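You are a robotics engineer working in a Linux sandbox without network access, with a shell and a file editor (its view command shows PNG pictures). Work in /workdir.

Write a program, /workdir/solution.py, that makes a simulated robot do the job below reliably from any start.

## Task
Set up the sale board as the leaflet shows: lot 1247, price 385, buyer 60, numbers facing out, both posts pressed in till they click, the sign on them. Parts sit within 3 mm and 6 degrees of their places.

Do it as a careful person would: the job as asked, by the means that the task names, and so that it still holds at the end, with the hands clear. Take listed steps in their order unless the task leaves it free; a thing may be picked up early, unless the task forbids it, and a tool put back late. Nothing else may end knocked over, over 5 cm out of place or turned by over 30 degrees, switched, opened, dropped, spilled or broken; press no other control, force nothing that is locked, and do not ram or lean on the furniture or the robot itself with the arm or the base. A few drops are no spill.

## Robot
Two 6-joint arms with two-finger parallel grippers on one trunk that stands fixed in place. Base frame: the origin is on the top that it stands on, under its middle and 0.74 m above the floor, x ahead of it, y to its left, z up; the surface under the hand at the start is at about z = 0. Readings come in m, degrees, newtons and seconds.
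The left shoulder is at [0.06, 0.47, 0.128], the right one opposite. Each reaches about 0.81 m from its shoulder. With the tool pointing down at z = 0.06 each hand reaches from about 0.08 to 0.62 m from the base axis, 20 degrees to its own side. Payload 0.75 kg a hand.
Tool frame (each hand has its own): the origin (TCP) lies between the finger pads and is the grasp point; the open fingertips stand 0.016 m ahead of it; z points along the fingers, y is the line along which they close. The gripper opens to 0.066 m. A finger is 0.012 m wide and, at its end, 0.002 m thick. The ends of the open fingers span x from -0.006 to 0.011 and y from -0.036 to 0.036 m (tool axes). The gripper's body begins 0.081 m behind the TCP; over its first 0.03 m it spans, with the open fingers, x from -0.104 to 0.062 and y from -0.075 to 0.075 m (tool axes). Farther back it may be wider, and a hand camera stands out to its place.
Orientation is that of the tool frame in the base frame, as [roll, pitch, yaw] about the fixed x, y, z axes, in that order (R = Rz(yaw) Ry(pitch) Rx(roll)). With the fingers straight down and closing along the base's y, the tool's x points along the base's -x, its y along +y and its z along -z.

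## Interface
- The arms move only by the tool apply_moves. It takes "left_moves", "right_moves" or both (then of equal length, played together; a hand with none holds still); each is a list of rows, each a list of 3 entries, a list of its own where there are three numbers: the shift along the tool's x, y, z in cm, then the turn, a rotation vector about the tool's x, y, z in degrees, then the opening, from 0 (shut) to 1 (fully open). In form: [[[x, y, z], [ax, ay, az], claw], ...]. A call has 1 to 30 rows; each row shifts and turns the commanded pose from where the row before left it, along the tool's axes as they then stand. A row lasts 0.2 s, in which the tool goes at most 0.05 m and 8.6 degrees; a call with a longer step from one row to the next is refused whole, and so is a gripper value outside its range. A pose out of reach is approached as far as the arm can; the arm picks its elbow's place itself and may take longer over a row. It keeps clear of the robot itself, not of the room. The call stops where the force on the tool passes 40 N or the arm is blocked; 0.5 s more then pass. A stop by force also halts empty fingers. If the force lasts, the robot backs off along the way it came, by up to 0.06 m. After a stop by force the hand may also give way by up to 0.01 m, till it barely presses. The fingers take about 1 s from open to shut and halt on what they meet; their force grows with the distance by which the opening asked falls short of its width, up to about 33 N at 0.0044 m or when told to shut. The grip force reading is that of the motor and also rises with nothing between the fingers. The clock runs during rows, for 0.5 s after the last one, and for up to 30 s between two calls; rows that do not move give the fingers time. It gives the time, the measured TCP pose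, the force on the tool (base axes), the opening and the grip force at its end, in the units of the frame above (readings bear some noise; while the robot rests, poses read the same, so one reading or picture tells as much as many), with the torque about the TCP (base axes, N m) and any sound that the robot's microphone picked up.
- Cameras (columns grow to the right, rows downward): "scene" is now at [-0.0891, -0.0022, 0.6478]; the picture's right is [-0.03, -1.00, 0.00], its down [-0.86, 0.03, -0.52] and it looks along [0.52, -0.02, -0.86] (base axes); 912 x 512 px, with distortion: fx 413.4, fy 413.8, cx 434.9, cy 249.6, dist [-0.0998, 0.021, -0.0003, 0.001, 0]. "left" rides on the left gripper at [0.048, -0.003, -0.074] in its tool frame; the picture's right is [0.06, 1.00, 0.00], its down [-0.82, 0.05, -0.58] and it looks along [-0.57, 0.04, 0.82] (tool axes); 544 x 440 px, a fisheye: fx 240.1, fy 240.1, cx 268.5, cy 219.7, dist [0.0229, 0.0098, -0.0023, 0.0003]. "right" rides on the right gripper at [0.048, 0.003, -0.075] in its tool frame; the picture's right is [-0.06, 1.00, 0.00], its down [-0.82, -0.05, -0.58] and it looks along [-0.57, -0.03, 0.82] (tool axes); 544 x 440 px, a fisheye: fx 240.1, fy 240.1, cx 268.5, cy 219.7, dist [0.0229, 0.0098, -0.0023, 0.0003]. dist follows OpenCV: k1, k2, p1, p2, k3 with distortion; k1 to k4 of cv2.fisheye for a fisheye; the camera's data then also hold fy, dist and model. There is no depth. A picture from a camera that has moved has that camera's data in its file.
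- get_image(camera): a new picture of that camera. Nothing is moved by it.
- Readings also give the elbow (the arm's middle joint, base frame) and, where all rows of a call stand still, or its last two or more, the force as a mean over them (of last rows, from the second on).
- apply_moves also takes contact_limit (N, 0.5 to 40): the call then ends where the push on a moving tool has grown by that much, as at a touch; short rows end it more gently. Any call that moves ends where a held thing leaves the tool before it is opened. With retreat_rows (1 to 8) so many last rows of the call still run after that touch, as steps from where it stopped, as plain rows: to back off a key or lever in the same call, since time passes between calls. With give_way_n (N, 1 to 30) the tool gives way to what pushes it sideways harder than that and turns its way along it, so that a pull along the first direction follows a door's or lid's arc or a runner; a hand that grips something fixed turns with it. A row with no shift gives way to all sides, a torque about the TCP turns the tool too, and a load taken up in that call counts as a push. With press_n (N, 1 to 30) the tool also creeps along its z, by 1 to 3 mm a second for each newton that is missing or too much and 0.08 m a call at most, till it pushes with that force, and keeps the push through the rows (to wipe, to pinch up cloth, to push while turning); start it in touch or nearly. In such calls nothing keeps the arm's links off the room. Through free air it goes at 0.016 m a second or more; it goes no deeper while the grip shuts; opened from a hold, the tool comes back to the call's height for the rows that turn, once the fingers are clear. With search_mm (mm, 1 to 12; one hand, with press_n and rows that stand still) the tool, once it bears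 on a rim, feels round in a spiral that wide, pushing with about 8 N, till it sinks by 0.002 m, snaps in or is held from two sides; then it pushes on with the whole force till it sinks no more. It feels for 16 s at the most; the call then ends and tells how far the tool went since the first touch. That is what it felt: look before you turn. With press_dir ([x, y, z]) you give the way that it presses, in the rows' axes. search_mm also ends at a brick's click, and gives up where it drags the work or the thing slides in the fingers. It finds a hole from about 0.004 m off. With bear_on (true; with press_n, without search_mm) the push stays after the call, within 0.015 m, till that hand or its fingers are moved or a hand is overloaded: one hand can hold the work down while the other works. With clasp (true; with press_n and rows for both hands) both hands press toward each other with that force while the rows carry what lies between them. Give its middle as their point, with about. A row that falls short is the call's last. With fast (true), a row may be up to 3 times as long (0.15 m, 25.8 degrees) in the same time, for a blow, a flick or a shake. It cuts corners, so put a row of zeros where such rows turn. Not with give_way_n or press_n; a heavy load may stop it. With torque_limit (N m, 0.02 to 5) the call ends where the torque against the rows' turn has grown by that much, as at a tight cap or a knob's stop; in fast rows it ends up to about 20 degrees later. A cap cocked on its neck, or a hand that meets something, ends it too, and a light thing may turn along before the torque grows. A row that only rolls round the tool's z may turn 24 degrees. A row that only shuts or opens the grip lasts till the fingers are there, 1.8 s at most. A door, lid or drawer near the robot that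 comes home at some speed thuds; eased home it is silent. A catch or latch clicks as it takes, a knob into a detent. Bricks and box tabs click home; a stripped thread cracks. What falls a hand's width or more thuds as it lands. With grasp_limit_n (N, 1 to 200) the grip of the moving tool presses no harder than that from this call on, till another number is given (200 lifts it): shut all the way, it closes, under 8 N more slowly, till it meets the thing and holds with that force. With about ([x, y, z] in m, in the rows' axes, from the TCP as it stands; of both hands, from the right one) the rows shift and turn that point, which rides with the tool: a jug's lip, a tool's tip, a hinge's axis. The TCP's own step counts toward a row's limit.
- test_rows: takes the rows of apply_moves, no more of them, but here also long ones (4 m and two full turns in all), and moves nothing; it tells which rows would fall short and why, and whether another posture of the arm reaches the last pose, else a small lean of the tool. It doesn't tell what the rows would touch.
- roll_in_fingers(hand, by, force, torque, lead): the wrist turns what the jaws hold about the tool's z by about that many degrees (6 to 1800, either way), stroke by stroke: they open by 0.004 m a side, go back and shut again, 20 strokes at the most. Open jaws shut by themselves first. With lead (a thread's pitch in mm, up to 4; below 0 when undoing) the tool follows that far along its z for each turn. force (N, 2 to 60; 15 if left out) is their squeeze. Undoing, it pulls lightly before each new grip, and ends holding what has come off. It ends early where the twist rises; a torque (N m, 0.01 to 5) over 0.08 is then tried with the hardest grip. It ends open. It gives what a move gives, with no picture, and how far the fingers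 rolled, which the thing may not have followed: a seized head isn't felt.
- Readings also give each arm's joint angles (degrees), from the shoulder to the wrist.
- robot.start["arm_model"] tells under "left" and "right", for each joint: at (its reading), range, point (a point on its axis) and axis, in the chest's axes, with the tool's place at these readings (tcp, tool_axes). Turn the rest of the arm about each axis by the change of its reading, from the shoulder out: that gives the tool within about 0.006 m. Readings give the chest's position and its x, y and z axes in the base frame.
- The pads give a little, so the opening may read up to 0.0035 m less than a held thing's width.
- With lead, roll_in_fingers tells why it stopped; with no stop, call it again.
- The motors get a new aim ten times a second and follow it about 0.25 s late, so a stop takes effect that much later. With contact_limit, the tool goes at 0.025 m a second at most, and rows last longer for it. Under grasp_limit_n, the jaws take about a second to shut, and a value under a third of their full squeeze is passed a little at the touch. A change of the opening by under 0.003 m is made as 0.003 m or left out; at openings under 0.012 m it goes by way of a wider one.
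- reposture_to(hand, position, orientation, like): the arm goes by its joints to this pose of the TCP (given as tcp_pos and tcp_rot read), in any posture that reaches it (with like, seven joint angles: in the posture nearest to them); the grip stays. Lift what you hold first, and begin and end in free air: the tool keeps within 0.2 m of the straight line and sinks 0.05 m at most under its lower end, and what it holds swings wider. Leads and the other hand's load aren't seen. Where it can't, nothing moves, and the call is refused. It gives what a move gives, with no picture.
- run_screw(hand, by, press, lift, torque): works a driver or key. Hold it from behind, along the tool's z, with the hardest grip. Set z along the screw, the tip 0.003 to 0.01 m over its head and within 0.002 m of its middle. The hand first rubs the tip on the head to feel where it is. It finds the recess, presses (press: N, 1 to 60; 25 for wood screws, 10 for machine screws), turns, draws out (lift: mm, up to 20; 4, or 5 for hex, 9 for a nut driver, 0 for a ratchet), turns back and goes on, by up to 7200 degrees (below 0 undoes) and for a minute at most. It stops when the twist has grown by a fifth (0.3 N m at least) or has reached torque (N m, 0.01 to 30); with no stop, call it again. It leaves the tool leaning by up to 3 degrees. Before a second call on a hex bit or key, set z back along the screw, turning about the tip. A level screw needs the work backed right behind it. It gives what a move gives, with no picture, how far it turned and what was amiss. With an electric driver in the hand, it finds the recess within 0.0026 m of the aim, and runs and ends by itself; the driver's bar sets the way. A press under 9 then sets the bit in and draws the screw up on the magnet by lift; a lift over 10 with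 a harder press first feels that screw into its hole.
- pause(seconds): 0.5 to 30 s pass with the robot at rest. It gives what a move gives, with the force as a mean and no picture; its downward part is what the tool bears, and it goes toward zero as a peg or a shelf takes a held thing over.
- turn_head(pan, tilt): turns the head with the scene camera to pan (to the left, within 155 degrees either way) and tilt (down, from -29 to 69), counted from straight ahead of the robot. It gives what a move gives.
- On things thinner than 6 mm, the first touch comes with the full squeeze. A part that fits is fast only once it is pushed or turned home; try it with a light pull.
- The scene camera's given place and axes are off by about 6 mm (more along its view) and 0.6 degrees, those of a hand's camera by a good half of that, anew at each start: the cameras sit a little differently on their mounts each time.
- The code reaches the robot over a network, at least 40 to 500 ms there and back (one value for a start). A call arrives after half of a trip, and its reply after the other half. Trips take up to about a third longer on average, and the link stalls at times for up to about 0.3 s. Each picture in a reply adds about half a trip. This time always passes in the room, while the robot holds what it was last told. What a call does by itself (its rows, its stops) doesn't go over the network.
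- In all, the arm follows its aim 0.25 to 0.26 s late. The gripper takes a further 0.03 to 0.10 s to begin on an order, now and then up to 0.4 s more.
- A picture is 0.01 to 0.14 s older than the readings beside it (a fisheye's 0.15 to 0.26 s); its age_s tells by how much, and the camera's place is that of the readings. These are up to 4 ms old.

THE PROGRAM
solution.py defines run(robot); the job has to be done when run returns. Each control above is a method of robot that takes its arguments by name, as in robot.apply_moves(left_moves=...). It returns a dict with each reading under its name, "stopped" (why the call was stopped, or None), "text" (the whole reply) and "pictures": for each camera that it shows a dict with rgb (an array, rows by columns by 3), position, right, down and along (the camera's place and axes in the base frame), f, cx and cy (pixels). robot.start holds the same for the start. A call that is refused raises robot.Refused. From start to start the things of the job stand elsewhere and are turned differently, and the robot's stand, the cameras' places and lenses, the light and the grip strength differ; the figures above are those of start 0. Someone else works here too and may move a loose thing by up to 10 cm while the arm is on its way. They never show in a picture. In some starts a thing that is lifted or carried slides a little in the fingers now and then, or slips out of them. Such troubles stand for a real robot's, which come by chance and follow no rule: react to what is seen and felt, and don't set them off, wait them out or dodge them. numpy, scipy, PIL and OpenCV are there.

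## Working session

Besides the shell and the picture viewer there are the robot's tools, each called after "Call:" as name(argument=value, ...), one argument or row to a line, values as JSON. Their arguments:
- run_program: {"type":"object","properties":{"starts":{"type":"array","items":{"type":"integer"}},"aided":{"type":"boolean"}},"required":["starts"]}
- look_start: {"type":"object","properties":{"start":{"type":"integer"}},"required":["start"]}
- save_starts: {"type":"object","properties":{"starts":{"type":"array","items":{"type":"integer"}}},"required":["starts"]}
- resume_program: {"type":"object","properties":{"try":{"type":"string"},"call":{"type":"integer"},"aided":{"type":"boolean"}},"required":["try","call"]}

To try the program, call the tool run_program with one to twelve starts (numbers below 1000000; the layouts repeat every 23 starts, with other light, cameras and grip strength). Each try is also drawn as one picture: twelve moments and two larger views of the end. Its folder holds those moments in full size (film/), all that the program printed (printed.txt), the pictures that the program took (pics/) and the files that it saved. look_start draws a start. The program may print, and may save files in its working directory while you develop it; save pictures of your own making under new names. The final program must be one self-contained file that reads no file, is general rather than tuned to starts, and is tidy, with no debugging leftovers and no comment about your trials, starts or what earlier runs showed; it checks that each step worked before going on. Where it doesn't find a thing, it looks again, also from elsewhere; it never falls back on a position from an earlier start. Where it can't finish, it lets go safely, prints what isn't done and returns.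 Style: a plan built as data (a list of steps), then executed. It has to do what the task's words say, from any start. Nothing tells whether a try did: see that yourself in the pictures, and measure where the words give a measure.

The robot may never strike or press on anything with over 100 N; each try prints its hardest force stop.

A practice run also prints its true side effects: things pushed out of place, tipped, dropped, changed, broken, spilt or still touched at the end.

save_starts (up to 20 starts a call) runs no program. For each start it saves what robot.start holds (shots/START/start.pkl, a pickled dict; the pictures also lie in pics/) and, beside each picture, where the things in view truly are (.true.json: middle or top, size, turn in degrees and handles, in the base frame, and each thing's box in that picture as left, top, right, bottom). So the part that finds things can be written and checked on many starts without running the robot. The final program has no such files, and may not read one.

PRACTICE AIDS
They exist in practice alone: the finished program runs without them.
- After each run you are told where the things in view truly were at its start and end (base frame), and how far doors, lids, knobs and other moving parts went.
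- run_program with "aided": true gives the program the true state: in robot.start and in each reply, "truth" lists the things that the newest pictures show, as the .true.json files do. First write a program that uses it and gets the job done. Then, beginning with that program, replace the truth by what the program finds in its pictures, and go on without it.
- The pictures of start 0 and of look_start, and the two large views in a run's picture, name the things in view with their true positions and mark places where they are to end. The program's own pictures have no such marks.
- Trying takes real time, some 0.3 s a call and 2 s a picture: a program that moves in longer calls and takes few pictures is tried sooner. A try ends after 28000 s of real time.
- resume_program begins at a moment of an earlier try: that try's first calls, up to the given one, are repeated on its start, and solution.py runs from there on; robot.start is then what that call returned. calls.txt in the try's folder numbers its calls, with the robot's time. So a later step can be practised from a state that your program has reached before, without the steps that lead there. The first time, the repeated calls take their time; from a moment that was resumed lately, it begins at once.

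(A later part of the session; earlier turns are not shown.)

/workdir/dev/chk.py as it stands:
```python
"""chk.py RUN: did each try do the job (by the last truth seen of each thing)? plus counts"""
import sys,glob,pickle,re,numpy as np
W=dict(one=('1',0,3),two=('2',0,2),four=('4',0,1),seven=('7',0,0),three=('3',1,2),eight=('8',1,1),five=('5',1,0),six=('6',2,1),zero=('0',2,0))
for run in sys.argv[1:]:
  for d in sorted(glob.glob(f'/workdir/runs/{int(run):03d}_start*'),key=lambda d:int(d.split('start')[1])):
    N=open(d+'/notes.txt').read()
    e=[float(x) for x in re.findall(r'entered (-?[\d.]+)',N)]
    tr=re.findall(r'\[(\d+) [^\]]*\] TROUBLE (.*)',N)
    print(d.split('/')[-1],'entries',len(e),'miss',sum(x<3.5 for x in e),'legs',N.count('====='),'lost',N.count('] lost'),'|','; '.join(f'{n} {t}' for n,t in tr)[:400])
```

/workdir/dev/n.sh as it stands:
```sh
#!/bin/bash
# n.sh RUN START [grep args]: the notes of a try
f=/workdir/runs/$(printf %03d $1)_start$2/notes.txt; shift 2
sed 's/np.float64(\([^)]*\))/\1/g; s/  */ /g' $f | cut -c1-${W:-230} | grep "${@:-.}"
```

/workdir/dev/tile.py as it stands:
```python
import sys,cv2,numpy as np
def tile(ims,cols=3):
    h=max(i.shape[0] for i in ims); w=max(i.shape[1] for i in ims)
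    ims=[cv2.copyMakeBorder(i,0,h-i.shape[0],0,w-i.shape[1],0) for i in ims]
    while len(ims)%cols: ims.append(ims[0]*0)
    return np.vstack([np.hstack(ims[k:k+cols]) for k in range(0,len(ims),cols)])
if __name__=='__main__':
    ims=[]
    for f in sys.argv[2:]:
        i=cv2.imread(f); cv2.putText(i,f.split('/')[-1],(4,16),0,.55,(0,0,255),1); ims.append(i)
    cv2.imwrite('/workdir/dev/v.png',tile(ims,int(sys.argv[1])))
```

Call:
run_program(
  starts=[265,266,267,268,269,270,271,272,273,274,275,276],
  aided=true,
)

```text
start 265: the program ran to its end; ended at 1010 s after 534 calls; force stops 1, the hardest at 40 N; side effects: none; picture: runs/035_start265/film.png
truly, at the start (base frame, m): stepped board middle [0.356, -0.046, 0.066], turned 3.0 degrees; figure three block middle [0.225, 0.24, 0.028], turned -140.0 degrees; figure one block middle [0.366, 0.316, 0.028], turned 74.0 degrees; figure zero block middle [0.302, 0.421, 0.028], turned 7.0 degrees; figure seven block middle [0.035, 0.227, 0.028], turned -10.0 degrees; figure five block middle [0.13, 0.329, 0.028], turned 150.0 degrees; figure four block middle [0.429, -0.382, 0.028], turned -108.0 degrees; figure six block middle [0.099, -0.294, 0.028], turned -106.0 degrees; figure eight block middle [0.232, -0.478, 0.028], turned -34.0 degrees; figure two block middle [0.315, -0.203, 0.028], turned -84.0 degrees; red sign middle [0.491, 0.252, 0.025], turned -60.0 degrees; brass post middle [0.296, -0.338, 0.052], turned -88.0 degrees; brass post middle [0.298, -0.394, 0.052], turned -88.0 degrees; leaflet middle [0.598, -0.388, 0.133], turned -89.0 degrees; post holder middle [0.297, -0.366, 0.012], turned -88.0 degrees; figure nine block middle [0.305, 0.273, 0.028], turned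 -87.0 degrees
truly, at the end (base frame, m): stepped board middle [0.308, 0.046, 0.066], turned -29.0 degrees; figure three block middle [0.318, 0.012, 0.074], turned -29.0 degrees; figure one block middle [0.303, 0.085, 0.112], turned -29.0 degrees; figure zero block middle [0.375, -0.083, 0.036], turned -29.0 degrees; figure seven block middle [0.429, 0.015, 0.112], turned -29.0 degrees; figure five block middle [0.402, -0.034, 0.074], turned -28.0 degrees; figure four block middle [0.386, 0.038, 0.112], turned -29.0 degrees; figure six block middle [0.333, -0.06, 0.036], turned -29.0 degrees; figure eight block middle [0.36, -0.011, 0.074], turned -29.0 degrees; figure two block middle [0.344, 0.061, 0.112], turned -29.0 degrees; red sign middle [0.347, 0.119, 0.173], turned -29.0 degrees; brass post middle [0.243, 0.177, 0.121], turned 171.0 degrees; brass post middle [0.453, 0.062, 0.121], turned -74.0 degrees; post holder middle [0.297, -0.366, 0.012], turned -88.0 degrees; figure nine block middle [0.305, 0.273, 0.028], turned -87.0 degrees; dome nut middle [0.135, 0.635, 0.011], turned -56.0 degrees
At the 5 of the price: the yellow block is not down in its seat.
The sale board is set up.
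calls 535 pictures 191 t 1009.5 cpu 161

start 266: the program ran to its end; ended at 890 s after 418 calls; force stops 0; side effects: none; picture: runs/035_start266/film.png
truly, at the start (base frame, m): stepped board middle [0.299, -0.084, 0.066], turned -88.0 degrees; figure three block middle [0.364, 0.197, 0.028], turned -92.0 degrees; figure one block middle [0.294, 0.325, 0.028], turned -91.0 degrees; figure zero block middle [0.187, 0.304, 0.028], turned 93.0 degrees; figure seven block middle [0.142, 0.178, 0.028], turned -167.0 degrees; figure five block middle [0.305, 0.134, 0.028], turned 95.0 degrees; figure four block middle [0.167, -0.348, 0.028], turned 148.0 degrees; figure six block middle [0.215, -0.288, 0.028], turned 90.0 degrees; figure eight block middle [0.481, -0.187, 0.028], turned 32.0 degrees; figure two block middle [0.127, -0.168, 0.028], turned 140.0 degrees; red sign middle [0.52, 0.198, 0.025], turned -79.0 degrees; brass post middle [0.297, -0.303, 0.052], turned -77.0 degrees; brass post middle [0.31, -0.357, 0.052], turned -77.0 degrees; post holder middle [0.304, -0.33, 0.012], turned -77.0 degrees; middle cheek middle [0.265, 0.659, 0.014], turned -90.0 degrees; outer cheek middle [0.362, 0.653, 0.015], turned -90.0 degrees
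truly, at the end (base frame, m): stepped board middle [0.299, -0.084, 0.066], turned -88.0 degrees; figure three block middle [0.275, -0.11, 0.074], turned -88.0 degrees; figure one block middle [0.33, -0.06, 0.112], turned -88.0 degrees; figure zero block middle [0.223, -0.208, 0.036], turned -88.0 degrees; figure seven block middle [0.335, -0.204, 0.112], turned -88.0 degrees; figure five block middle [0.278, -0.206, 0.074], turned -88.0 degrees; figure four block middle [0.333, -0.155, 0.112], turned -88.0 degrees; figure six block middle [0.221, -0.159, 0.036], turned -88.0 degrees; figure eight block middle [0.278, -0.157, 0.074], turned -88.0 degrees; figure two block middle [0.332, -0.107, 0.112], turned -88.0 degrees; red sign middle [0.382, -0.081, 0.173], turned -88.0 degrees; brass post middle [0.379, 0.039, 0.121], turned -103.0 degrees; brass post middle [0.387, -0.201, 0.121], turned -177.0 degrees; post holder middle [0.304, -0.33, 0.012], turned -77.0 degrees; dome nut middle [0.135, 0.585, 0.011], turned -56.0 degrees; middle cheek middle [0.265, 0.659, 0.014], turned -90.0 degrees
The sale board is set up.
calls 419 pictures 147 t 889.4 cpu 102

start 267: the program ran to its end; ended at 788 s after 435 calls; force stops 0; side effects: none; picture: runs/035_start267/film.png
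truly, at the start (base frame, m): stepped board middle [0.409, -0.026, 0.066], turned 157.0 degrees; figure three block middle [0.083, 0.239, 0.028], turned -100.0 degrees; figure one block middle [0.147, 0.068, 0.028], turned -98.0 degrees; figure zero block middle [0.144, 0.126, 0.028], turned 178.0 degrees; figure seven block middle [0.24, 0.3, 0.028], turned 9.0 degrees; figure five block middle [0.144, 0.357, 0.028], turned 177.0 degrees; figure four block middle [0.424, -0.507, 0.028], turned -27.0 degrees; figure six block middle [0.357, -0.285, 0.028], turned 79.0 degrees; figure eight block middle [0.182, -0.178, 0.028], turned 27.0 degrees; figure two block middle [0.391, -0.362, 0.028], turned -71.0 degrees; red sign middle [0.458, 0.31, 0.025], turned -33.0 degrees; brass post middle [0.171, -0.362, 0.052], turned -52.0 degrees; brass post middle [0.206, -0.406, 0.052], turned -52.0 degrees; figure nine block middle [0.305, 0.273, 0.028], turned -87.0 degrees; leaflet middle [0.629, -0.405, 0.133], turned -90.0 degrees; post holder middle [0.188, -0.384, 0.012], turned -52.0 degrees
truly, at the end (base frame, m): stepped board middle [0.409, -0.026, 0.066], turned 157.0 degrees; figure three block middle [0.395, 0.007, 0.074], turned 158.0 degrees; figure one block middle [0.417, -0.064, 0.112], turned 157.0 degrees; figure zero block middle [0.327, 0.095, 0.036], turned 158.0 degrees; figure seven block middle [0.285, -0.008, 0.112], turned 157.0 degrees; figure five block middle [0.306, 0.044, 0.074], turned 158.0 degrees; figure four block middle [0.329, -0.027, 0.112], turned 158.0 degrees; figure six block middle [0.371, 0.076, 0.036], turned 158.0 degrees; figure eight block middle [0.35, 0.025, 0.074], turned 158.0 degrees; figure two block middle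 [0.373, -0.046, 0.112], turned 157.0 degrees; red sign middle [0.375, -0.104, 0.173], turned 157.0 degrees; brass post middle [0.266, -0.057, 0.121], turned 173.0 degrees; brass post middle [0.487, -0.149, 0.121], turned -98.0 degrees; post holder middle [0.188, -0.383, 0.012], turned -53.0 degrees; figure nine block middle [0.305, 0.273, 0.028], turned -87.0 degrees; dome nut middle [0.135, 0.635, 0.011], turned -56.0 degrees
The sale board is set up.
calls 436 pictures 157 t 788.1 cpu 107

start 268: the program ran to its end; ended at 822 s after 395 calls; force stops 0; side effects: none; picture: runs/035_start268/film.png
truly, at the start (base frame, m): stepped board middle [0.376, -0.097, 0.066], turned -83.0 degrees; figure three block middle [0.418, 0.129, 0.028], turned -138.0 degrees; figure one block middle [0.077, 0.186, 0.028], turned 98.0 degrees; figure zero block middle [0.249, 0.159, 0.028], turned 154.0 degrees; figure seven block middle [0.208, 0.288, 0.028], turned 146.0 degrees; figure five block middle [0.145, 0.069, 0.028], turned -82.0 degrees; figure four block middle [0.194, -0.176, 0.028], turned -27.0 degrees; figure six block middle [0.089, -0.006, 0.028], turned 45.0 degrees; figure eight block middle [0.422, -0.382, 0.028], turned -26.0 degrees; figure two block middle [0.177, -0.103, 0.028], turned 27.0 degrees; red sign middle [0.472, 0.338, 0.025], turned 93.0 degrees; brass post middle [0.284, -0.332, 0.052], turned -110.0 degrees; brass post middle [0.265, -0.384, 0.052], turned -110.0 degrees; post holder middle [0.275, -0.358, 0.012], turned -110.0 degrees; figure nine block middle [0.305, 0.273, 0.028], turned -87.0 degrees; leaflet middle [0.622, -0.366, 0.133], turned -90.0 degrees
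truly, at the end (base frame, m): stepped board middle [0.376, -0.097, 0.066], turned -83.0 degrees; figure three block middle [0.354, -0.124, 0.074], turned -83.0 degrees; figure one block middle [0.404, -0.07, 0.112], turned -83.0 degrees; figure zero block middle [0.31, -0.227, 0.036], turned -84.0 degrees; figure seven block middle [0.421, -0.213, 0.112], turned -83.0 degrees; figure five block middle [0.367, -0.22, 0.074], turned -84.0 degrees; figure four block middle [0.416, -0.166, 0.112], turned -83.0 degrees; figure six block middle [0.305, -0.179, 0.036], turned -83.0 degrees; figure eight block middle [0.36, -0.172, 0.074], turned -83.0 degrees; figure two block middle [0.411, -0.118, 0.112], turned -83.0 degrees; red sign middle [0.459, -0.086, 0.173], turned -83.0 degrees; brass post middle [0.445, 0.032, 0.121], turned 157.0 degrees; brass post middle [0.474, -0.206, 0.121], turned 21.0 degrees; post holder middle [0.273, -0.36, 0.012], turned -111.0 degrees; figure nine block middle [0.305, 0.273, 0.028], turned -87.0 degrees; dome nut middle [0.135, 0.635, 0.011], turned -56.0 degrees
The sale board is set up.
calls 396 pictures 146 t 821.4 cpu 110

start 269: the program ran to its end; ended at 812 s after 382 calls; force stops 0; side effects: none; picture: runs/035_start269/film.png
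truly, at the start (base frame, m): stepped board middle [0.241, -0.071, 0.066], turned 91.0 degrees; figure three block middle [0.582, 0.146, 0.028], turned -73.0 degrees; figure one block middle [0.212, 0.233, 0.028], turned 6.0 degrees; figure zero block middle [0.082, 0.104, 0.028], turned -42.0 degrees; figure seven block middle [0.381, -0.118, 0.028], turned 96.0 degrees; figure five block middle [0.247, 0.182, 0.028], turned 165.0 degrees; figure four block middle [0.359, -0.287, 0.028], turned 79.0 degrees; figure six block middle [0.193, -0.283, 0.028], turned -156.0 degrees; figure eight block middle [0.221, -0.407, 0.028], turned -83.0 degrees; figure two block middle [0.11, -0.287, 0.028], turned 88.0 degrees; red sign middle [0.245, 0.37, 0.025], turned -160.0 degrees; brass post middle [0.338, -0.372, 0.052], turned -107.0 degrees; brass post middle [0.322, -0.426, 0.052], turned -107.0 degrees; figure nine block middle [0.305, 0.273, 0.028], turned -87.0 degrees; outer cheek middle [0.362, 0.703, 0.015], turned -90.0 degrees; plate rest middle [0.315, 0.705, 0.006], turned -90.0 degrees
truly, at the end (base frame, m): stepped board middle [0.241, -0.071, 0.066], turned 91.0 degrees; figure three block middle [0.265, -0.045, 0.074], turned 91.0 degrees; figure one block middle [0.21, -0.095, 0.112], turned 91.0 degrees; figure zero block middle [0.319, 0.051, 0.036], turned 91.0 degrees; figure seven block middle [0.208, 0.049, 0.112], turned 91.0 degrees; figure five block middle [0.264, 0.05, 0.074], turned 91.0 degrees; figure four block middle [0.208, 0.001, 0.112], turned 91.0 degrees; figure six block middle [0.32, 0.002, 0.036], turned 91.0 degrees; figure eight block middle [0.264, 0.002, 0.074], turned 91.0 degrees; figure two block middle [0.21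, -0.046, 0.112], turned 91.0 degrees; red sign middle [0.157, -0.072, 0.173], turned -89.0 degrees; brass post middle [0.159, -0.192, 0.121], turned 166.0 degrees; brass post middle [0.156, 0.048, 0.121], turned -59.0 degrees; post holder middle [0.33, -0.399, 0.012], turned -107.0 degrees; figure nine block middle [0.305, 0.273, 0.028], turned -87.0 degrees; dome nut middle [0.135, 0.635, 0.011], turned -56.0 degrees
The sale board is set up.
calls 383 pictures 137 t 811.1 cpu 98

start 270: the program ran to its end; ended at 811 s after 401 calls; force stops 0; side effects: none; picture: runs/035_start270/film.png
truly, at the start (base frame, m): stepped board middle [0.294, 0.03, 0.066], turned -95.0 degrees; figure three block middle [0.11, 0.025, 0.028], turned 42.0 degrees; figure one block middle [0.318, 0.461, 0.028], turned 121.0 degrees; figure zero block middle [0.41, 0.243, 0.028], turned -54.0 degrees; figure seven block middle [0.194, 0.324, 0.028], turned 59.0 degrees; figure five block middle [0.121, 0.19, 0.028], turned 121.0 degrees; figure four block middle [0.398, -0.213, 0.028], turned 77.0 degrees; figure six block middle [0.144, -0.319, 0.028], turned -27.0 degrees; figure eight block middle [0.294, -0.188, 0.028], turned -38.0 degrees; figure two block middle [0.162, -0.264, 0.028], turned 162.0 degrees; red sign middle [0.518, 0.303, 0.025], turned 81.0 degrees; brass post middle [0.278, -0.281, 0.052], turned -122.0 degrees; brass post middle [0.248, -0.329, 0.052], turned -122.0 degrees; post holder middle [0.263, -0.305, 0.012], turned -122.0 degrees; leaflet middle [0.57, -0.326, 0.133], turned -91.0 degrees; figure nine block middle [0.255, 0.323, 0.028], turned -87.0 degrees
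truly, at the end (base frame, m): stepped board middle [0.294, 0.03, 0.066], turned -95.0 degrees; figure three block middle [0.268, 0.007, 0.074], turned -95.0 degrees; figure one block middle [0.327, 0.051, 0.112], turned -95.0 degrees; figure zero block middle [0.204, -0.084, 0.036], turned -94.0 degrees; figure seven block middle [0.316, -0.093, 0.112], turned -94.0 degrees; figure five block middle [0.259, -0.088, 0.074], turned -94.0 degrees; figure four block middle [0.319, -0.046, 0.112], turned -94.0 degrees; figure six block middle [0.207, -0.037, 0.036], turned -95.0 degrees; figure eight block middle [0.263, -0.041, 0.074], turned -94.0 degrees; figure two block middle [0.323, 0.002, 0.112], turned -94.0 degrees; red sign middle [0.377, 0.024, 0.173], turned -95.0 degrees; brass post middle [0.387, 0.143, 0.121], turned 147.0 degrees; brass post middle [0.368, -0.096, 0.121], turned -105.0 degrees; figure nine block middle [0.255, 0.323, 0.028], turned -87.0 degrees; post holder middle [0.261, -0.307, 0.012], turned -123.0 degrees; dome nut middle [0.085, 0.685, 0.011], turned -56.0 degrees
At the left post: the post has stayed behind.
The sale board is set up.
calls 402 pictures 141 t 810.8 cpu 107

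start 271: the program ran to its end; ended at 753 s after 428 calls; force stops 0; side effects: none; picture: runs/035_start271/film.png
truly, at the start (base frame, m): stepped board middle [0.339, -0.043, 0.066], turned -101.0 degrees; figure three block middle [0.081, 0.037, 0.028], turned 19.0 degrees; figure one block middle [0.167, 0.102, 0.028], turned -67.0 degrees; figure zero block middle [0.083, 0.148, 0.028], turned -25.0 degrees; figure seven block middle [0.273, 0.391, 0.028], turned -37.0 degrees; figure five block middle [0.159, 0.261, 0.028], turned 92.0 degrees; figure four block middle [0.417, -0.321, 0.028], turned -133.0 degrees; figure six block middle [0.17, -0.336, 0.028], turned -131.0 degrees; figure eight block middle [0.05, -0.09, 0.028], turned 106.0 degrees; figure two block middle [0.168, -0.266, 0.028], turned 12.0 degrees; red sign middle [0.543, 0.355, 0.025], turned -79.0 degrees; brass post middle [0.341, -0.303, 0.052], turned -103.0 degrees; brass post middle [0.328, -0.357, 0.052], turned -103.0 degrees; post holder middle [0.335, -0.33, 0.012], turned -103.0 degrees; figure nine block middle [0.305, 0.273, 0.028], turned -87.0 degrees; middle cheek middle [0.265, 0.709, 0.014], turned -90.0 degrees
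truly, at the end (base frame, m): stepped board middle [0.339, -0.043, 0.066], turned -101.0 degrees; figure three block middle [0.311, -0.064, 0.074], turned -101.0 degrees; figure one block middle [0.374, -0.027, 0.112], turned -101.0 degrees; figure zero block middle [0.238, -0.148, 0.036], turned -101.0 degrees; figure seven block middle [0.348, -0.168, 0.112], turned -101.0 degrees; figure five block middle [0.293, -0.158, 0.074], turned -101.0 degrees; figure four block middle [0.357, -0.122, 0.112], turned -101.0 degrees; figure six block middle [0.247, -0.101, 0.036], turned -101.0 degrees; figure eight block middle [0.302, -0.111, 0.074], turned -101.0 degrees; figure two block middle [0.366, -0.074, 0.112], turned -101.0 degrees; red sign middle [0.421, -0.058, 0.173], turned -101.0 degrees; brass post middle [0.4, -0.177, 0.121], turned -56.0 degrees; brass post middle [0.444, 0.059, 0.121], turned 170.0 degrees; post holder middle [0.333, -0.331, 0.012], turned -103.0 degrees; figure nine block middle [0.305, 0.273, 0.028], turned -87.0 degrees; dome nut middle [0.135, 0.635, 0.011], turned -56.0 degrees
The sale board is set up.
calls 429 pictures 158 t 752.6 cpu 97

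start 272: the program ran to its end; ended at 821 s after 437 calls; force stops 0; side effects: none; picture: runs/035_start272/film.png
truly, at the start (base frame, m): stepped board middle [0.293, -0.074, 0.066], turned 177.0 degrees; figure three block middle [0.565, 0.082, 0.028], turned 15.0 degrees; figure one block middle [0.277, 0.152, 0.028], turned 20.0 degrees; figure zero block middle [0.274, 0.078, 0.028], turned 24.0 degrees; figure seven block middle [0.222, 0.333, 0.028], turned -19.0 degrees; figure five block middle [0.148, 0.363, 0.028], turned -160.0 degrees; figure four block middle [0.207, -0.246, 0.028], turned 42.0 degrees; figure six block middle [0.386, -0.214, 0.028], turned -161.0 degrees; figure eight block middle [0.323, -0.519, 0.028], turned -136.0 degrees; figure two block middle [0.36, -0.437, 0.028], turned 32.0 degrees; red sign middle [0.382, 0.292, 0.025], turned -87.0 degrees; brass post middle [0.206, -0.344, 0.052], turned -117.0 degrees; brass post middle [0.18, -0.394, 0.052], turned -117.0 degrees; leaflet middle [0.601, -0.392, 0.133], turned -86.0 degrees; outer cheek middle [0.362, 0.653, 0.015], turned -90.0 degrees; plate rest middle [0.315, 0.655, 0.006], turned -90.0 degrees
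truly, at the end (base frame, m): stepped board middle [0.293, -0.074, 0.066], turned 177.0 degrees; figure three block middle [0.269, -0.048, 0.074], turned 177.0 degrees; figure one block middle [0.314, -0.107, 0.112], turned 178.0 degrees; figure zero block middle [0.176, 0.012, 0.036], turned 178.0 degrees; figure seven block middle [0.172, -0.101, 0.112], turned 177.0 degrees; figure five block middle [0.173, -0.044, 0.074], turned 178.0 degrees; figure four block middle [0.218, -0.103, 0.112], turned 177.0 degrees; figure six block middle [0.224, 0.009, 0.036], turned 177.0 degrees; figure eight block middle [0.221, -0.047, 0.074], turned 178.0 degrees; figure two block middle [0.266, -0.106, 0.112], turned 177.0 degrees; red sign middle [0.289, -0.158, 0.173], turned 177.0 degrees; brass post middle [0.409, -0.163, 0.121], turned -91.0 degrees; brass post middle [0.17, -0.153, 0.121], turned 178.0 degrees; post holder middle [0.193, -0.37, 0.012], turned -117.0 degrees; dome nut middle [0.135, 0.585, 0.011], turned -56.0 degrees; middle cheek middle [0.265, 0.658, 0.014], turned -90.0 degrees
The sale board is set up.
calls 438 pictures 158 t 820.5 cpu 109

start 273: the program ran to its end; ended at 755 s after 439 calls; force stops 0; side effects: none; picture: runs/035_start273/film.png
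truly, at the start (base frame, m): stepped board middle [0.269, -0.056, 0.066], turned 3.0 degrees; figure three block middle [0.22, 0.282, 0.028], turned 83.0 degrees; figure one block middle [0.118, 0.353, 0.028], turned -66.0 degrees; figure zero block middle [0.036, 0.172, 0.028], turned 31.0 degrees; figure seven block middle [0.284, 0.317, 0.028], turned 51.0 degrees; figure five block middle [0.343, 0.299, 0.028], turned 49.0 degrees; figure four block middle [0.398, -0.364, 0.028], turned -66.0 degrees; figure six block middle [0.295, -0.249, 0.028], turned 69.0 degrees; figure eight block middle [0.358, -0.203, 0.028], turned -122.0 degrees; figure two block middle [0.065, -0.235, 0.028], turned -7.0 degrees; red sign middle [0.414, 0.133, 0.025], turned 14.0 degrees; brass post middle [0.224, -0.33, 0.052], turned -66.0 degrees; brass post middle [0.246, -0.382, 0.052], turned -66.0 degrees; leaflet middle [0.563, -0.447, 0.133], turned -89.0 degrees; outer cheek middle [0.312, 0.653, 0.015], turned -90.0 degrees; post holder middle [0.235, -0.356, 0.012], turned -66.0 degrees
truly, at the end (base frame, m): stepped board middle [0.269, -0.056, 0.066], turned 3.0 degrees; figure three block middle [0.295, -0.079, 0.074], turned 3.0 degrees; figure one block middle [0.245, -0.025, 0.112], turned 3.0 degrees; figure zero block middle [0.394, -0.13, 0.036], turned 3.0 degrees; figure seven block middle [0.388, -0.018, 0.112], turned 3.0 degrees; figure five block middle [0.391, -0.075, 0.074], turned 3.0 degrees; figure four block middle [0.34, -0.021, 0.112], turned 3.0 degrees; figure six block middle [0.346, -0.133, 0.036], turned 3.0 degrees; figure eight block middle [0.343, -0.077, 0.074], turned 2.0 degrees; figure two block middle [0.292, -0.023, 0.112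], turned 3.0 degrees; red sign middle [0.264, 0.029, 0.173], turned 3.0 degrees; brass post middle [0.145, 0.021, 0.121], turned -12.0 degrees; brass post middle [0.385, 0.034, 0.121], turned -133.0 degrees; post holder middle [0.235, -0.356, 0.012], turned -66.0 degrees; middle cheek middle [0.215, 0.658, 0.014], turned -90.0 degrees; outer cheek middle [0.312, 0.653, 0.015], turned -90.0 degrees
The sale board is set up.
calls 440 pictures 154 t 754.6 cpu 118

start 274: the program ran to its end; ended at 884 s after 462 calls; force stops 0; side effects: none; picture: runs/035_start274/film.png
truly, at the start (base frame, m): stepped board middle [0.393, -0.071, 0.066], turned -88.0 degrees; figure three block middle [0.452, 0.214, 0.028], turned 110.0 degrees; figure one block middle [0.163, 0.069, 0.028], turned 125.0 degrees; figure zero block middle [0.587, 0.252, 0.028], turned 105.0 degrees; figure seven block middle [0.23, 0.04, 0.028], turned 18.0 degrees; figure five block middle [0.171, 0.151, 0.028], turned 166.0 degrees; figure four block middle [0.077, -0.34, 0.028], turned 48.0 degrees; figure six block middle [0.207, -0.197, 0.028], turned 125.0 degrees; figure eight block middle [0.061, -0.12, 0.028], turned -31.0 degrees; figure two block middle [0.401, -0.351, 0.028], turned 25.0 degrees; red sign middle [0.227, 0.437, 0.025], turned 53.0 degrees; brass post middle [0.252, -0.322, 0.052], turned -106.0 degrees; brass post middle [0.236, -0.376, 0.052], turned -106.0 degrees; leaflet middle [0.629, -0.405, 0.133], turned -90.0 degrees; post holder middle [0.244, -0.349, 0.012], turned -106.0 degrees; figure nine block middle [0.305, 0.273, 0.028], turned -87.0 degrees
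truly, at the end (base frame, m): stepped board middle [0.393, -0.071, 0.066], turned -88.0 degrees; figure three block middle [0.369, -0.096, 0.074], turned -88.0 degrees; figure one block middle [0.423, -0.046, 0.112], turned -88.0 degrees; figure zero block middle [0.316, -0.195, 0.036], turned -88.0 degrees; figure seven block middle [0.429, -0.19, 0.112], turned -88.0 degrees; figure five block middle [0.373, -0.193, 0.074], turned -88.0 degrees; figure four block middle [0.427, -0.143, 0.112], turned -88.0 degrees; figure six block middle [0.315, -0.147, 0.036], turned -88.0 degrees; figure eight block middle [0.371, -0.145, 0.074], turned -88.0 degrees; figure two block middle [0.425, -0.095, 0.112], turned -88.0 degrees; red sign middle [0.476, -0.068, 0.173], turned 92.0 degrees; brass post middle [0.472, 0.052, 0.121], turned 165.0 degrees; brass post middle [0.481, -0.188, 0.121], turned -88.0 degrees; post holder middle [0.244, -0.349, 0.012], turned -106.0 degrees; figure nine block middle [0.305, 0.273, 0.028], turned -87.0 degrees; dome nut middle [0.135, 0.635, 0.011], turned -56.0 degrees
The sale board is set up.
calls 463 pictures 164 t 883.8 cpu 108

start 275: the program ran to its end; ended at 810 s after 406 calls; force stops 0; side effects: none; picture: runs/035_start275/film.png
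truly, at the start (base frame, m): stepped board middle [0.359, 0.015, 0.066], turned 99.0 degrees; figure three block middle [0.222, 0.252, 0.028], turned 63.0 degrees; figure one block middle [0.13, 0.106, 0.028], turned 88.0 degrees; figure zero block middle [0.028, 0.311, 0.028], turned -144.0 degrees; figure seven block middle [0.334, 0.387, 0.028], turned 134.0 degrees; figure five block middle [0.244, 0.337, 0.028], turned -93.0 degrees; figure four block middle [0.385, -0.42, 0.028], turned -32.0 degrees; figure six block middle [0.19, -0.37, 0.028], turned 3.0 degrees; figure eight block middle [0.215, -0.206, 0.028], turned -159.0 degrees; figure two block middle [0.276, -0.255, 0.028], turned 119.0 degrees; red sign middle [0.526, 0.264, 0.025], turned -173.0 degrees; brass post middle [0.349, -0.292, 0.052], turned -90.0 degrees; brass post middle [0.349, -0.348, 0.052], turned -90.0 degrees; figure nine block middle [0.305, 0.273, 0.028], turned -87.0 degrees; outer cheek middle [0.362, 0.703, 0.015], turned -90.0 degrees; plate rest middle [0.315, 0.705, 0.006], turned -90.0 degrees
truly, at the end (base frame, m): stepped board middle [0.358, 0.015, 0.066], turned 99.0 degrees; figure three block middle [0.378, 0.043, 0.074], turned 99.0 degrees; figure one block middle [0.331, -0.013, 0.112], turned 99.0 degrees; figure zero block middle [0.418, 0.146, 0.036], turned 99.0 degrees; figure seven block middle [0.307, 0.129, 0.112], turned 99.0 degrees; figure five block middle [0.363, 0.138, 0.074], turned 99.0 degrees; figure four block middle [0.316, 0.082, 0.112], turned 99.0 degrees; figure six block middle [0.425, 0.099, 0.036], turned 99.0 degrees; figure eight block middle [0.37, 0.09, 0.074], turned 99.0 degrees; figure two block middle [0.322, 0.033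, 0.112], turned 99.0 degrees; red sign middle [0.274, 0.001, 0.173], turned 99.0 degrees; brass post middle [0.294, -0.117, 0.121], turned 114.0 degrees; brass post middle [0.257, 0.12, 0.121], turned -96.0 degrees; figure nine block middle [0.305, 0.273, 0.028], turned -87.0 degrees; post holder middle [0.347, -0.32, 0.012], turned -89.0 degrees; dome nut middle [0.135, 0.635, 0.011], turned -56.0 degrees
The sale board is set up.
calls 407 pictures 144 t 808.8 cpu 110

start 276: the program ran to its end; ended at 961 s after 547 calls; force stops 0; side effects: none; picture: runs/035_start276/film.png
truly, at the start (base frame, m): stepped board middle [0.318, -0.094, 0.066], turned -90.0 degrees; figure three block middle [0.132, -0.076, 0.028], turned 142.0 degrees; figure one block middle [0.024, 0.105, 0.028], turned -144.0 degrees; figure zero block middle [0.242, 0.221, 0.028], turned 148.0 degrees; figure seven block middle [0.555, 0.131, 0.028], turned -82.0 degrees; figure five block middle [0.134, 0.121, 0.028], turned 92.0 degrees; figure four block middle [0.503, -0.132, 0.028], turned 8.0 degrees; figure six block middle [0.222, -0.466, 0.028], turned 2.0 degrees; figure eight block middle [0.173, -0.315, 0.028], turned 134.0 degrees; figure two block middle [0.355, -0.308, 0.028], turned 17.0 degrees; red sign middle [0.365, 0.381, 0.025], turned 151.0 degrees; brass post middle [0.443, -0.434, 0.052], turned -106.0 degrees; brass post middle [0.427, -0.487, 0.052], turned -106.0 degrees; post holder middle [0.435, -0.461, 0.012], turned -106.0 degrees; outer cheek middle [0.362, 0.653, 0.015], turned -90.0 degrees; leaflet middle [0.605, -0.391, 0.133], turned -87.0 degrees
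truly, at the end (base frame, m): stepped board middle [0.318, -0.094, 0.066], turned -90.0 degrees; figure three block middle [0.295, -0.118, 0.074], turned -90.0 degrees; figure one block middle [0.349, -0.07, 0.112], turned -89.0 degrees; figure zero block middle [0.239, -0.216, 0.036], turned -89.0 degrees; figure seven block middle [0.351, -0.214, 0.112], turned -90.0 degrees; figure five block middle [0.296, -0.214, 0.074], turned -90.0 degrees; figure four block middle [0.351, -0.167, 0.112], turned -89.0 degrees; figure six block middle [0.238, -0.168, 0.036], turned -89.0 degrees; figure eight block middle [0.295, -0.168, 0.074], turned -90.0 degrees; figure two block middle [0.351, -0.119, 0.112], turned -89.0 degrees; red sign middle [0.402, -0.093, 0.173], turned -89.0 degrees; brass post middle [0.401, 0.027, 0.121], turned 167.0 degrees; brass post middle [0.403, -0.213, 0.121], turned -44.0 degrees; dome nut middle [0.135, 0.585, 0.011], turned -56.0 degrees; post holder middle [0.433, -0.461, 0.012], turned -105.0 degrees; middle cheek middle [0.265, 0.658, 0.014], turned -90.0 degrees
At the left post: the post does not find its seat.
At the left post: the post does not find its seat.
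The sale board is set up.
calls 548 pictures 193 t 960.4 cpu 115
```

```bash
cd /workdir/dev; python chk.py 35; ./n.sh 35 265 -n -E 'stopped|TROUBLE'; ./n.sh 35 265 -B22 -A14 'TROUBLE'
```

```text
035_start265 entries 15 miss 2 legs 24 lost 0 | 281 the yellow block is not down in its seat 
035_start266 entries 15 miss 3 legs 16 lost 0 | 
035_start267 entries 13 miss 1 legs 20 lost 0 | 
035_start268 entries 13 miss 1 legs 18 lost 0 | 
035_start269 entries 12 miss 0 legs 17 lost 0 | 
035_start270 entries 13 miss 1 legs 18 lost 0 | 299 the post has stayed behind 
035_start271 entries 12 miss 0 legs 19 lost 0 | 
035_start272 entries 12 miss 0 legs 20 lost 0 | 
035_start273 entries 16 miss 4 legs 18 lost 0 | 
035_start274 entries 15 miss 2 legs 19 lost 0 | 
035_start275 entries 14 miss 2 legs 17 lost 0 | 
035_start276 entries 25 miss 13 legs 22 lost 0 | 358 the post does not find its seat ; 427 the post does not find its seat 
196:[279 t=541.7] apply_moves {'stopped': 'stopped in row 1 (right hand): the force on the tool passed its limit at 40 N (the readings are from after the stop); the commanded pose is now the measured one'}
200:[281 t=543.7] TROUBLE the yellow block is not down in its seat 
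[254 t=501.1] ===== the 5 of the price
[254 t=501.1] plan 3.1 [(0, 'r', 23, 0.1), (1, 'r', 23, 3.0)]
[256 t=505.8] home 0 [ 0.22 -0.22 -0.57] 0.49
[256 t=505.8] home 0 [ -6.04 5.01 -46.86] 16.11
[258 t=507.9] home 1 [ 0.61 -0.38 -0.49] 0.82
[259 t=509.3] shut yellow 16.6 for 18.0
[261 t=510.9] plan 2.5 [(0, 'r', 480, 0.1), (1, 'r', 480, 2.5)]
[266 t=524.8] home 0 [-0.38 0.15 -2.86] 1.24
[266 t=524.8] home 0 [ -0.38 0.15 -20.86] 6.39
[270 t=529.4] miss right yellow 20 14.999999999999998 [(87, 0.72, 0.95, 0), (86, 0.85, 0.99, 0)]
[270 t=529.4] home 1 [ 1.67 -0.07 -2.17] 1.84
[272 t=531.6] miss right yellow 20 0.3 [(87, 0.69, 0.98, 0), (85, 0.8, 0.98, 0)]
[272 t=531.6] miss right yellow 20 14.999999999999998 [(87, 0.69, 0.98, 0), (86, 0.95, 0.97, 0)]
[272 t=531.6] home 2 [ 2.08 -0.02 1.04] 2.26
[275 t=534.4] home 3 [1.08 0.3 2.02] 1.35
[276 t=537.8] entered 5.1 [ 3.7 -0.5]
[277 t=539.2] lowered to 3.3 3 [-4. -5. 8.]
[278 t=540.7] lowered to 0.7 9 [12. 10. 22.]
[279 t=541.7] apply_moves {'stopped': 'stopped in row 1 (right hand): the force on the tool passed its limit at 40 N (the readings are from after the stop); the commanded pose is now the measured one'}
[281 t=543.7] miss right yellow 20 3.0 [(58, 0.23, 0.97, 0), (60, 0.36, 0.97, 1)]
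[281 t=543.7] miss right yellow 20 20.0 [(58, 0.23, 0.97, 0), (58, 0.7, 1.0, 2)]
[281 t=543.7] put yellow [ 1.65 0.05 3.38 -0.22 14.91 -0.28] (58, 0.7)
[281 t=543.7] TROUBLE the yellow block is not down in its seat 
[285 t=554.3] ===== the 5 of the price
[285 t=554.3] plan 23.1 [(0, 'r', 64, 11.9), (83, 'r', 64, 4.2), (83, 'r', 5, 0.6), (1, 'r', 5, 3.0)]
[285 t=554.3] plan 23.0 [(0, 'r', 64, 11.9), (867, 'r', 64, 4.1), (867, 'r', 5, 0.6), (1, 'r', 5, 3.0)]
[285 t=554.3] plan 0.1 [(0, 'l', 45, 0.0), (7, 'l', 45, 0.1)]
[285 t=554.3] plan 3.0 [(0, 'r', 128, 2.7), (2, 'r', 8, 0.3)]
[285 t=554.3] plan 0.3 [(0, 'l', 7, 0.0), (1, 'l', 7, 0.3)]
[285 t=554.3] plan 9.4 [(0, 'r', 24, 3.6), (6, 'r', 24, 0.6), (6, 'r', 7, 0.1), (1, 'r', 7, 1.6)]
[285 t=554.3] plan 9.8 [(0, 'l', 4, 3.3), (150, 'l', 4, 1.2), (150, 'l', 7, 0.2), (1, 'l', 7, 1.7)]
[285 t=554.3] plan 6.0 [(0, 'r', 6, 3.4), (1, 'r', 6, 2.6)]
[285 t=554.3] plan 6.0 [(0, 'r', 6, 3.4), (1, 'r', 6, 2.6)]
[285 t=554.3] drags 23.032813102547056 [(9, 0, 14.9), (20, 0, 16.9), (19, 0, 13.7)]
[287 t=564.6] home 0 [ 2.26 -1.74 -0.66] 2.95
[287 t=564.6] home 0 [ -5.93 -2.06 -46.94] 15.43
[290 t=568.0] home 1 [-0.25 -0.77 1.6 ] 1.01
```

```bash
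cd /workdir/dev; W=150 ./n.sh 35 276 -A110 -m1 '===== the left post' | grep -v '] home' | head -90
```

```text
[293 t=558.2] ===== the left post
[293 t=558.2] plan 1.4 [(0, 'r', 51, 0.4), (8, 'r', 51, 1.0)]
[293 t=558.2] plan 1.4 [(0, 'r', 111, 0.4), (3, 'r', 111, 0.9)]
[298 t=569.1] shut post 12.6 for 14.0
[300 t=571.0] miss right board 9 0.15 [(62, 0.77, 0.99, 0), (59, 0.88, 0.98, 0)]
[300 t=571.0] miss right holder 12 0.15 [(125, 0.69, 0.95, 1), (127, 0.98, 0.98, 0)]
[300 t=571.0] plan 0.9 [(0, 'r', 208, 0.4), (3, 'r', 208, 0.9)]
[318 t=598.1] entered -0.9 [ 0.5 -0.3]
[320 t=599.4] miss right post 14 14.999999999999998 [(100, 0.77, 0.95, 0), (102, 0.91, 0.92, 0)]
[323 t=604.0] entered -1.2 [-1.3 0.5]
[329 t=610.6] touched 2.0 [0. 0.2]
[330 t=611.7] entered 2.1 [0.3 0.2]
[347 t=629.0] entered 0.1 [ 1.9 -3.1]
[354 t=636.6] entered 0.0 [1.6 2.2]
[357 t=641.5] entered -1.8 [ 1.7 -0.1]
[358 t=643.2] TROUBLE the post does not find its seat 
[360 t=648.6] ===== the left post
[360 t=648.6] plan 1.3 [(0, 'r', 208, 0.0), (24, 'r', 208, 1.3)]
[360 t=648.6] plan 0.7 [(0, 'r', 208, 0.0), (1, 'r', 208, 0.7)]
[369 t=664.5] lowered to 0.5 1.5 [1. 1. 6.]
[372 t=667.4] put post [ 0.02 -0.93 0.01 -0. 0. -0.35] (77, 0.97)
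[375 t=676.7] ===== the left post
[375 t=676.7] plan 1.7 [(0, 'r', 51, 0.4), (5, 'r', 51, 1.2)]
[375 t=676.7] plan 1.6 [(0, 'r', 75, 0.4), (3, 'r', 75, 1.2)]
[381 t=689.1] shut post 12.9 for 14.0
[383 t=690.7] plan 1.2 [(0, 'r', 208, 0.5), (3, 'r', 208, 1.2)]
[390 t=706.4] entered 0.7 [ 1.2 -0.8]
[408 t=725.6] touched 1.0 [-0.1 0.5]
[409 t=726.6] entered 1.0 [0. 0.5]
[412 t=730.7] entered 0.8 [ 0.9 -0. ]
[415 t=734.5] entered -1.9 [-1.1 1.3]
[420 t=740.3] entered -1.7 [-0.8 0.3]
[426 t=747.1] entered 0.1 [ 2.3 -1.7]
[427 t=748.8] TROUBLE the post does not find its seat 
[429 t=754.3] ===== the left post
[429 t=754.3] plan 3.6 [(0, 'r', 208, 0.0), (7, 'r', 208, 3.6)]
[429 t=754.3] plan 0.6 [(0, 'r', 208, 0.0), (5, 'r', 208, 0.6)]
[434 t=763.8] lowered to 0.1 1.5 [-1. -1. 7.]
[437 t=767.0] put post [ 0.91 0.62 0.04 -0.03 -0.05 0.13] (83, 0.97)
[439 t=772.9] ===== the left post
[439 t=772.9] plan 3.3 [(0, 'r', 38, 1.0), (11, 'r', 38, 2.4)]
[439 t=772.9] plan 3.2 [(0, 'r', 98, 1.0), (6, 'r', 98, 2.2)]
[447 t=788.0] shut post 12.9 for 14.0
[449 t=789.6] plan 2.2 [(0, 'r', 208, 1.0), (6, 'r', 208, 2.2)]
[456 t=802.5] entered -0.3 [0.1 0.3]
[462 t=809.5] touched 1.4 [ 0. -1.]
[463 t=811.0] entered 7.9 [-0.6 0.5]
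[464 t=812.8] lowered to 1.5 3 [ 7. 6. 14.]
[467 t=815.8] put post [-0.1 -0.16 0.7 -0.57 0.07 0.46] (61, 0.84)
[470 t=823.9] ===== the left post
[478 t=836.3] shut post 7.0 for 8.0
[479 t=837.9] pressed 12 [-0.38 1.41 1.93] [ 12. -12. 15.]
[480 t=840.1] apply_moves {'heard': 'snap'}
[480 t=840.1] pressed 20 [ 0.49 0.42 -2.55] [-6. 8. 18.]
[485 t=849.8] ===== the right post
[485 t=849.8] plan 0.3 [(0, 'r', 41, 0.0), (15, 'r', 41, 0.3)]
```

```bash
cd /workdir/dev; cat ih.py; cat pt.py; cat ov.py; sed -n 1,60p lib.py; ./n.sh 35 276 -E '^\[(30[0-9]|3[1-5][0-9]) ' | head -70
```

```text
"""ih.py RUN row from to: the thing's pose relative to the hand over the looks"""
from lib import *
r,s=sys.argv[1].split('_'); run='%03d_start%s'%(int(r),s); row,a,z=map(int,sys.argv[2:5]); first=None
for n,cam,x,hands,things in pickle.load(open(f'/workdir/runs/{run}/snaps.pkl','rb')):
    if a<=n<=z:
        for kind,rw,T,seen,parent in things:
            if rw==row:
                tilt=T[:2,2]/DEG
                if parent in HANDS:
                    R=pose(-PAD)@inv(hands[parent])@T
                    if first is None: first=R
                    print(n,cam,seen,'in hand',untwist(R@inv(first))*np.repeat([1000,1/DEG],3),'tilt',tilt)
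                else: print(n,cam,seen,parent,T[:3,3]/MM,'tilt',tilt)
"""held posts: belief against truth"""
from lib import *
for run in sys.argv[1:]:
    r,s=run.split('_'); run='%03d_start%s'%(int(r),s); L=rp.loadlog(run); out=[]; prev={}
    S=pickle.load(open(f'/workdir/runs/{run}/snaps.pkl','rb'))
    for i,(n,cam,x,hands,things) in enumerate(S):
        for kind,rw,T,seen,parent in things:
            if kind!='post': continue
            if parent in HANDS and cam==parent:
                R=pose(-PAD)@inv(hands[parent])@T; pitch=np.degrees(np.arctan2(R[0,2],-R[2,2]))
                tr=[t for t in L[n][2]['truth'] if t['name']=='brass post']; mid=apply(T,POST.middle)[0]
                t=min(tr,key=lambda t:norm(np.array(t['centre'])-mid)) if tr else None
                if not out or out[-1][0]!=(rw,prev[rw][0]): out.append([(rw,prev[rw][0]),'n%d p0 %.1f:'%(n,prev[rw][1])])
                out[-1].append('%+.1f(%.0f/%s)'%(pitch-prev[rw][1],np.degrees(np.arccos(T[2,2])),t and t['tilt']))
            elif parent not in HANDS and cam in HANDS:
                R=pose(-PAD)@inv(hands[cam])@T; prev[rw]=n,np.degrees(np.arctan2(R[0,2],-R[2,2]))
    for o in out: print(s,*o[1:])
"""ov.py RUN:call:row ... : before / after the fit"""
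from lib import *
ims=[]
for a in sys.argv[1:]:
    run,n,row=a.split(':'); r,s=run.split('_'); run='%03d_start%s'%(int(r),s); b,v=state(run,int(n)); t=b.stock[int(row)-9]
    for o in b.things:
        if o.row<t.row and (o is not b.leaflet or v.camera=='scene'): b.follow(v,o)
    fit,H,root=b.fit(v,t.shape,lambda x:b.where(t,x),b.bodies([t]))
    ims+=[crop(v,b,t,label=a)]
    ims+=[crop(v,b,t,fit.pose,label='n%d e%.2f f%.2f u%.0f'%(fit.count,fit.edges,fit.fill,fit.u@fit.u))] if fit else [ims[-1]*0]
cv2.imwrite('/workdir/dev/v.png',tile(ims,4))
import glob,sys,time,pickle,json
sys.path.insert(0,'/workdir/dev')
for _f in sorted(glob.glob('/workdir/src/*.py')): exec(compile(open(_f).read(),_f,'exec'))
NOTES=[]
def note(*a): NOTES.append(a)
np.set_printoptions(precision=2,suppress=True,linewidth=200)
WORDS=dict(zero='0',one='1',two='2',three='3',four='4',five='5',six='6',seven='7',eight='8',nine='9')
def true_things(lst):
    out=[]
    for t in lst:
        n=t['name']; d=None
        if n.startswith('figure') and n.split()[1] in WORDS:
            d=WORDS[n.split()[1]]; k=[p for p in DIGITS if d in DIGITS[p]][0]
        else: k={'stepped board':'board','red sign':'sign','brass post':'post','post holder':'holder','leaflet':'leaflet'}.get(n)
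        if k and t['centre'][1]<.62: out.append((k,d,shift(*t['centre'][:2],t['foot_top_z'][0])@turn(2,t['yaw']*DEG),t))
    return out
def shot_truth(i):
    out={}
    for c in ['scene','left','right']:
        for e in true_things(json.load(open(f'/workdir/shots/{i}/pics/000_{c}.true.json'))['things']): out[e[0],e[1],tuple(np.round(e[2][:2,3],2))]=e
    return list(out.values())
def yaw(T): return np.degrees(np.arctan2(T[1,0],T[0,0]))
def overlay(view,belief,k=1,things=None):
    im=cv2.resize(np.clip(view.rgb[:,:,::-1],0,255).astype(np.uint8),None,fx=k,fy=k,interpolation=cv2.INTER_CUBIC)
    view.eye=belief.eye(view,belief.x)
    for t in things or belief.things:
        m=edge_marks(view,t.shape,belief.where(t),belief.bodies([t]))
        if len(m.points)==0: continue
        f,p=find_edges(view,m,2); good=(p>.15)&(norm(f-m.pixels)<1.1)
        for uv,g in zip(m.pixels,good): cv2.circle(im,tuple(np.round(((uv+.5)*k-.5)*16).astype(int)),12,(255,0,255) if g else (0,0,255),-1,cv2.LINE_AA,4)
    return im
from tile import tile
def load(run):
    d=f'/workdir/runs/{run}'; L=pickle.load(open(d+'/log.pkl','rb')); files=sorted(glob.glob(d+'/pics/*.png'),key=lambda f:int(f.split('/')[-1].split('_')[0])); k=3
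    for n,kw,r in L:
        if isinstance(r,dict):
            for c,p in (r.get('pictures') or {}).items():
                if p['rgb'] is not None: p['rgb']=cv2.imdecode(p['rgb'],1); continue
                if n=='start': p['file']=d+f'/pics/000_{c}.png'
                else: p['file']=files[k]; k+=1; assert c in p['file']
                p['rgb']=cv2.imread(p['file'])[:,:,::-1]
    return L
def audit(*a): pass
def before_look(*a): pass
import gzip,copy,rp
_C={}
def beliefs(run):
    if run not in _C:
        _C.clear(); _C[run]=pickle.load(gzip.open(f'/workdir/runs/{run}/beliefs.pkl.gz')),rp.loadlog(run)
    return _C[run]
def state(run,n):
    """belief before the look of call n, and its view"""
    B,L=beliefs(run); d=copy.deepcopy(B[n]); b=Belief(rp.withpics(L[0][2])) if '_blank' not in globals() else copy.deepcopy(_blank)
    if '_blank' not in globals(): globals()['_blank']=copy.deepcopy(b)
    for t,e in zip(b.stock,d.pop('stock')):
        t.__dict__.update(e); t.shape=SHAPES[t.kind]
        if isinstance(t.parent,int): t.parent=b.stock[t.parent-9]
    b.__dict__.update(d); b.snags=[]; c=L[n][1]['camera']; v=View(c,rp.withpics(L[n][2])['pictures'][c],b.balances,b.mat)
    if c in HANDS: b.angles[c]=inverse(c,v.told@inv(b.mounts[c]))
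    v.eye=b.eye(v,b.x)
[300 t=571.0] miss right board 9 0.15 [(62, 0.77, 0.99, 0), (59, 0.88, 0.98, 0)]
[300 t=571.0] miss right holder 12 0.15 [(125, 0.69, 0.95, 1), (127, 0.98, 0.98, 0)]
[300 t=571.0] plan 0.9 [(0, 'r', 208, 0.4), (3, 'r', 208, 0.9)]
[305 t=583.6] home 0 [1.97 0.33 3.61] 3.05
[305 t=583.6] home 0 [ 1.97 0.33 -3.39] 3.01
[310 t=588.8] home 1 [-1.2 -1.38 5.73] 2.85
[315 t=593.8] home 2 [0.63 1.26 4.42] 2.69
[317 t=595.3] home 3 [-0.26 0.18 0.13] 0.49
[318 t=598.1] entered -0.9 [ 0.5 -0.3]
[320 t=599.4] miss right post 14 14.999999999999998 [(100, 0.77, 0.95, 0), (102, 0.91, 0.92, 0)]
[320 t=599.4] home 0 [0.58 0.84 2.71] 1.96
[322 t=601.3] home 1 [ 0.19 -0.41 0.41] 0.53
[323 t=604.0] entered -1.2 [-1.3 0.5]
[325 t=605.2] home 0 [1.17 0.55 1.82] 1.8
[328 t=608.0] home 1 [-0.65 0.55 2.38] 1.2
[329 t=610.6] touched 2.0 [0. 0.2]
[330 t=611.7] entered 2.1 [0.3 0.2]
[332 t=612.9] home 0 [ 1.54 -1.09 3.85] 2.63
[337 t=618.0] home 1 [-2.45 -1.07 -5.61] 3.61
[342 t=622.6] home 2 [0.48 0.88 4.9 ] 2.49
[346 t=626.4] home 3 [ 0.24 -0.03 1.34] 0.95
[347 t=629.0] entered 0.1 [ 1.9 -3.1]
[349 t=630.2] home 0 [0.42 1.4 1.56] 1.74
[353 t=634.0] home 1 [ 0.4 -0.51 1.37] 1.12
[354 t=636.6] entered 0.0 [1.6 2.2]
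[356 t=638.0] home 0 [0.73 0.47 0.3 ] 0.88
[357 t=641.5] entered -1.8 [ 1.7 -0.1]
[358 t=643.2] TROUBLE the post does not find its seat 
```

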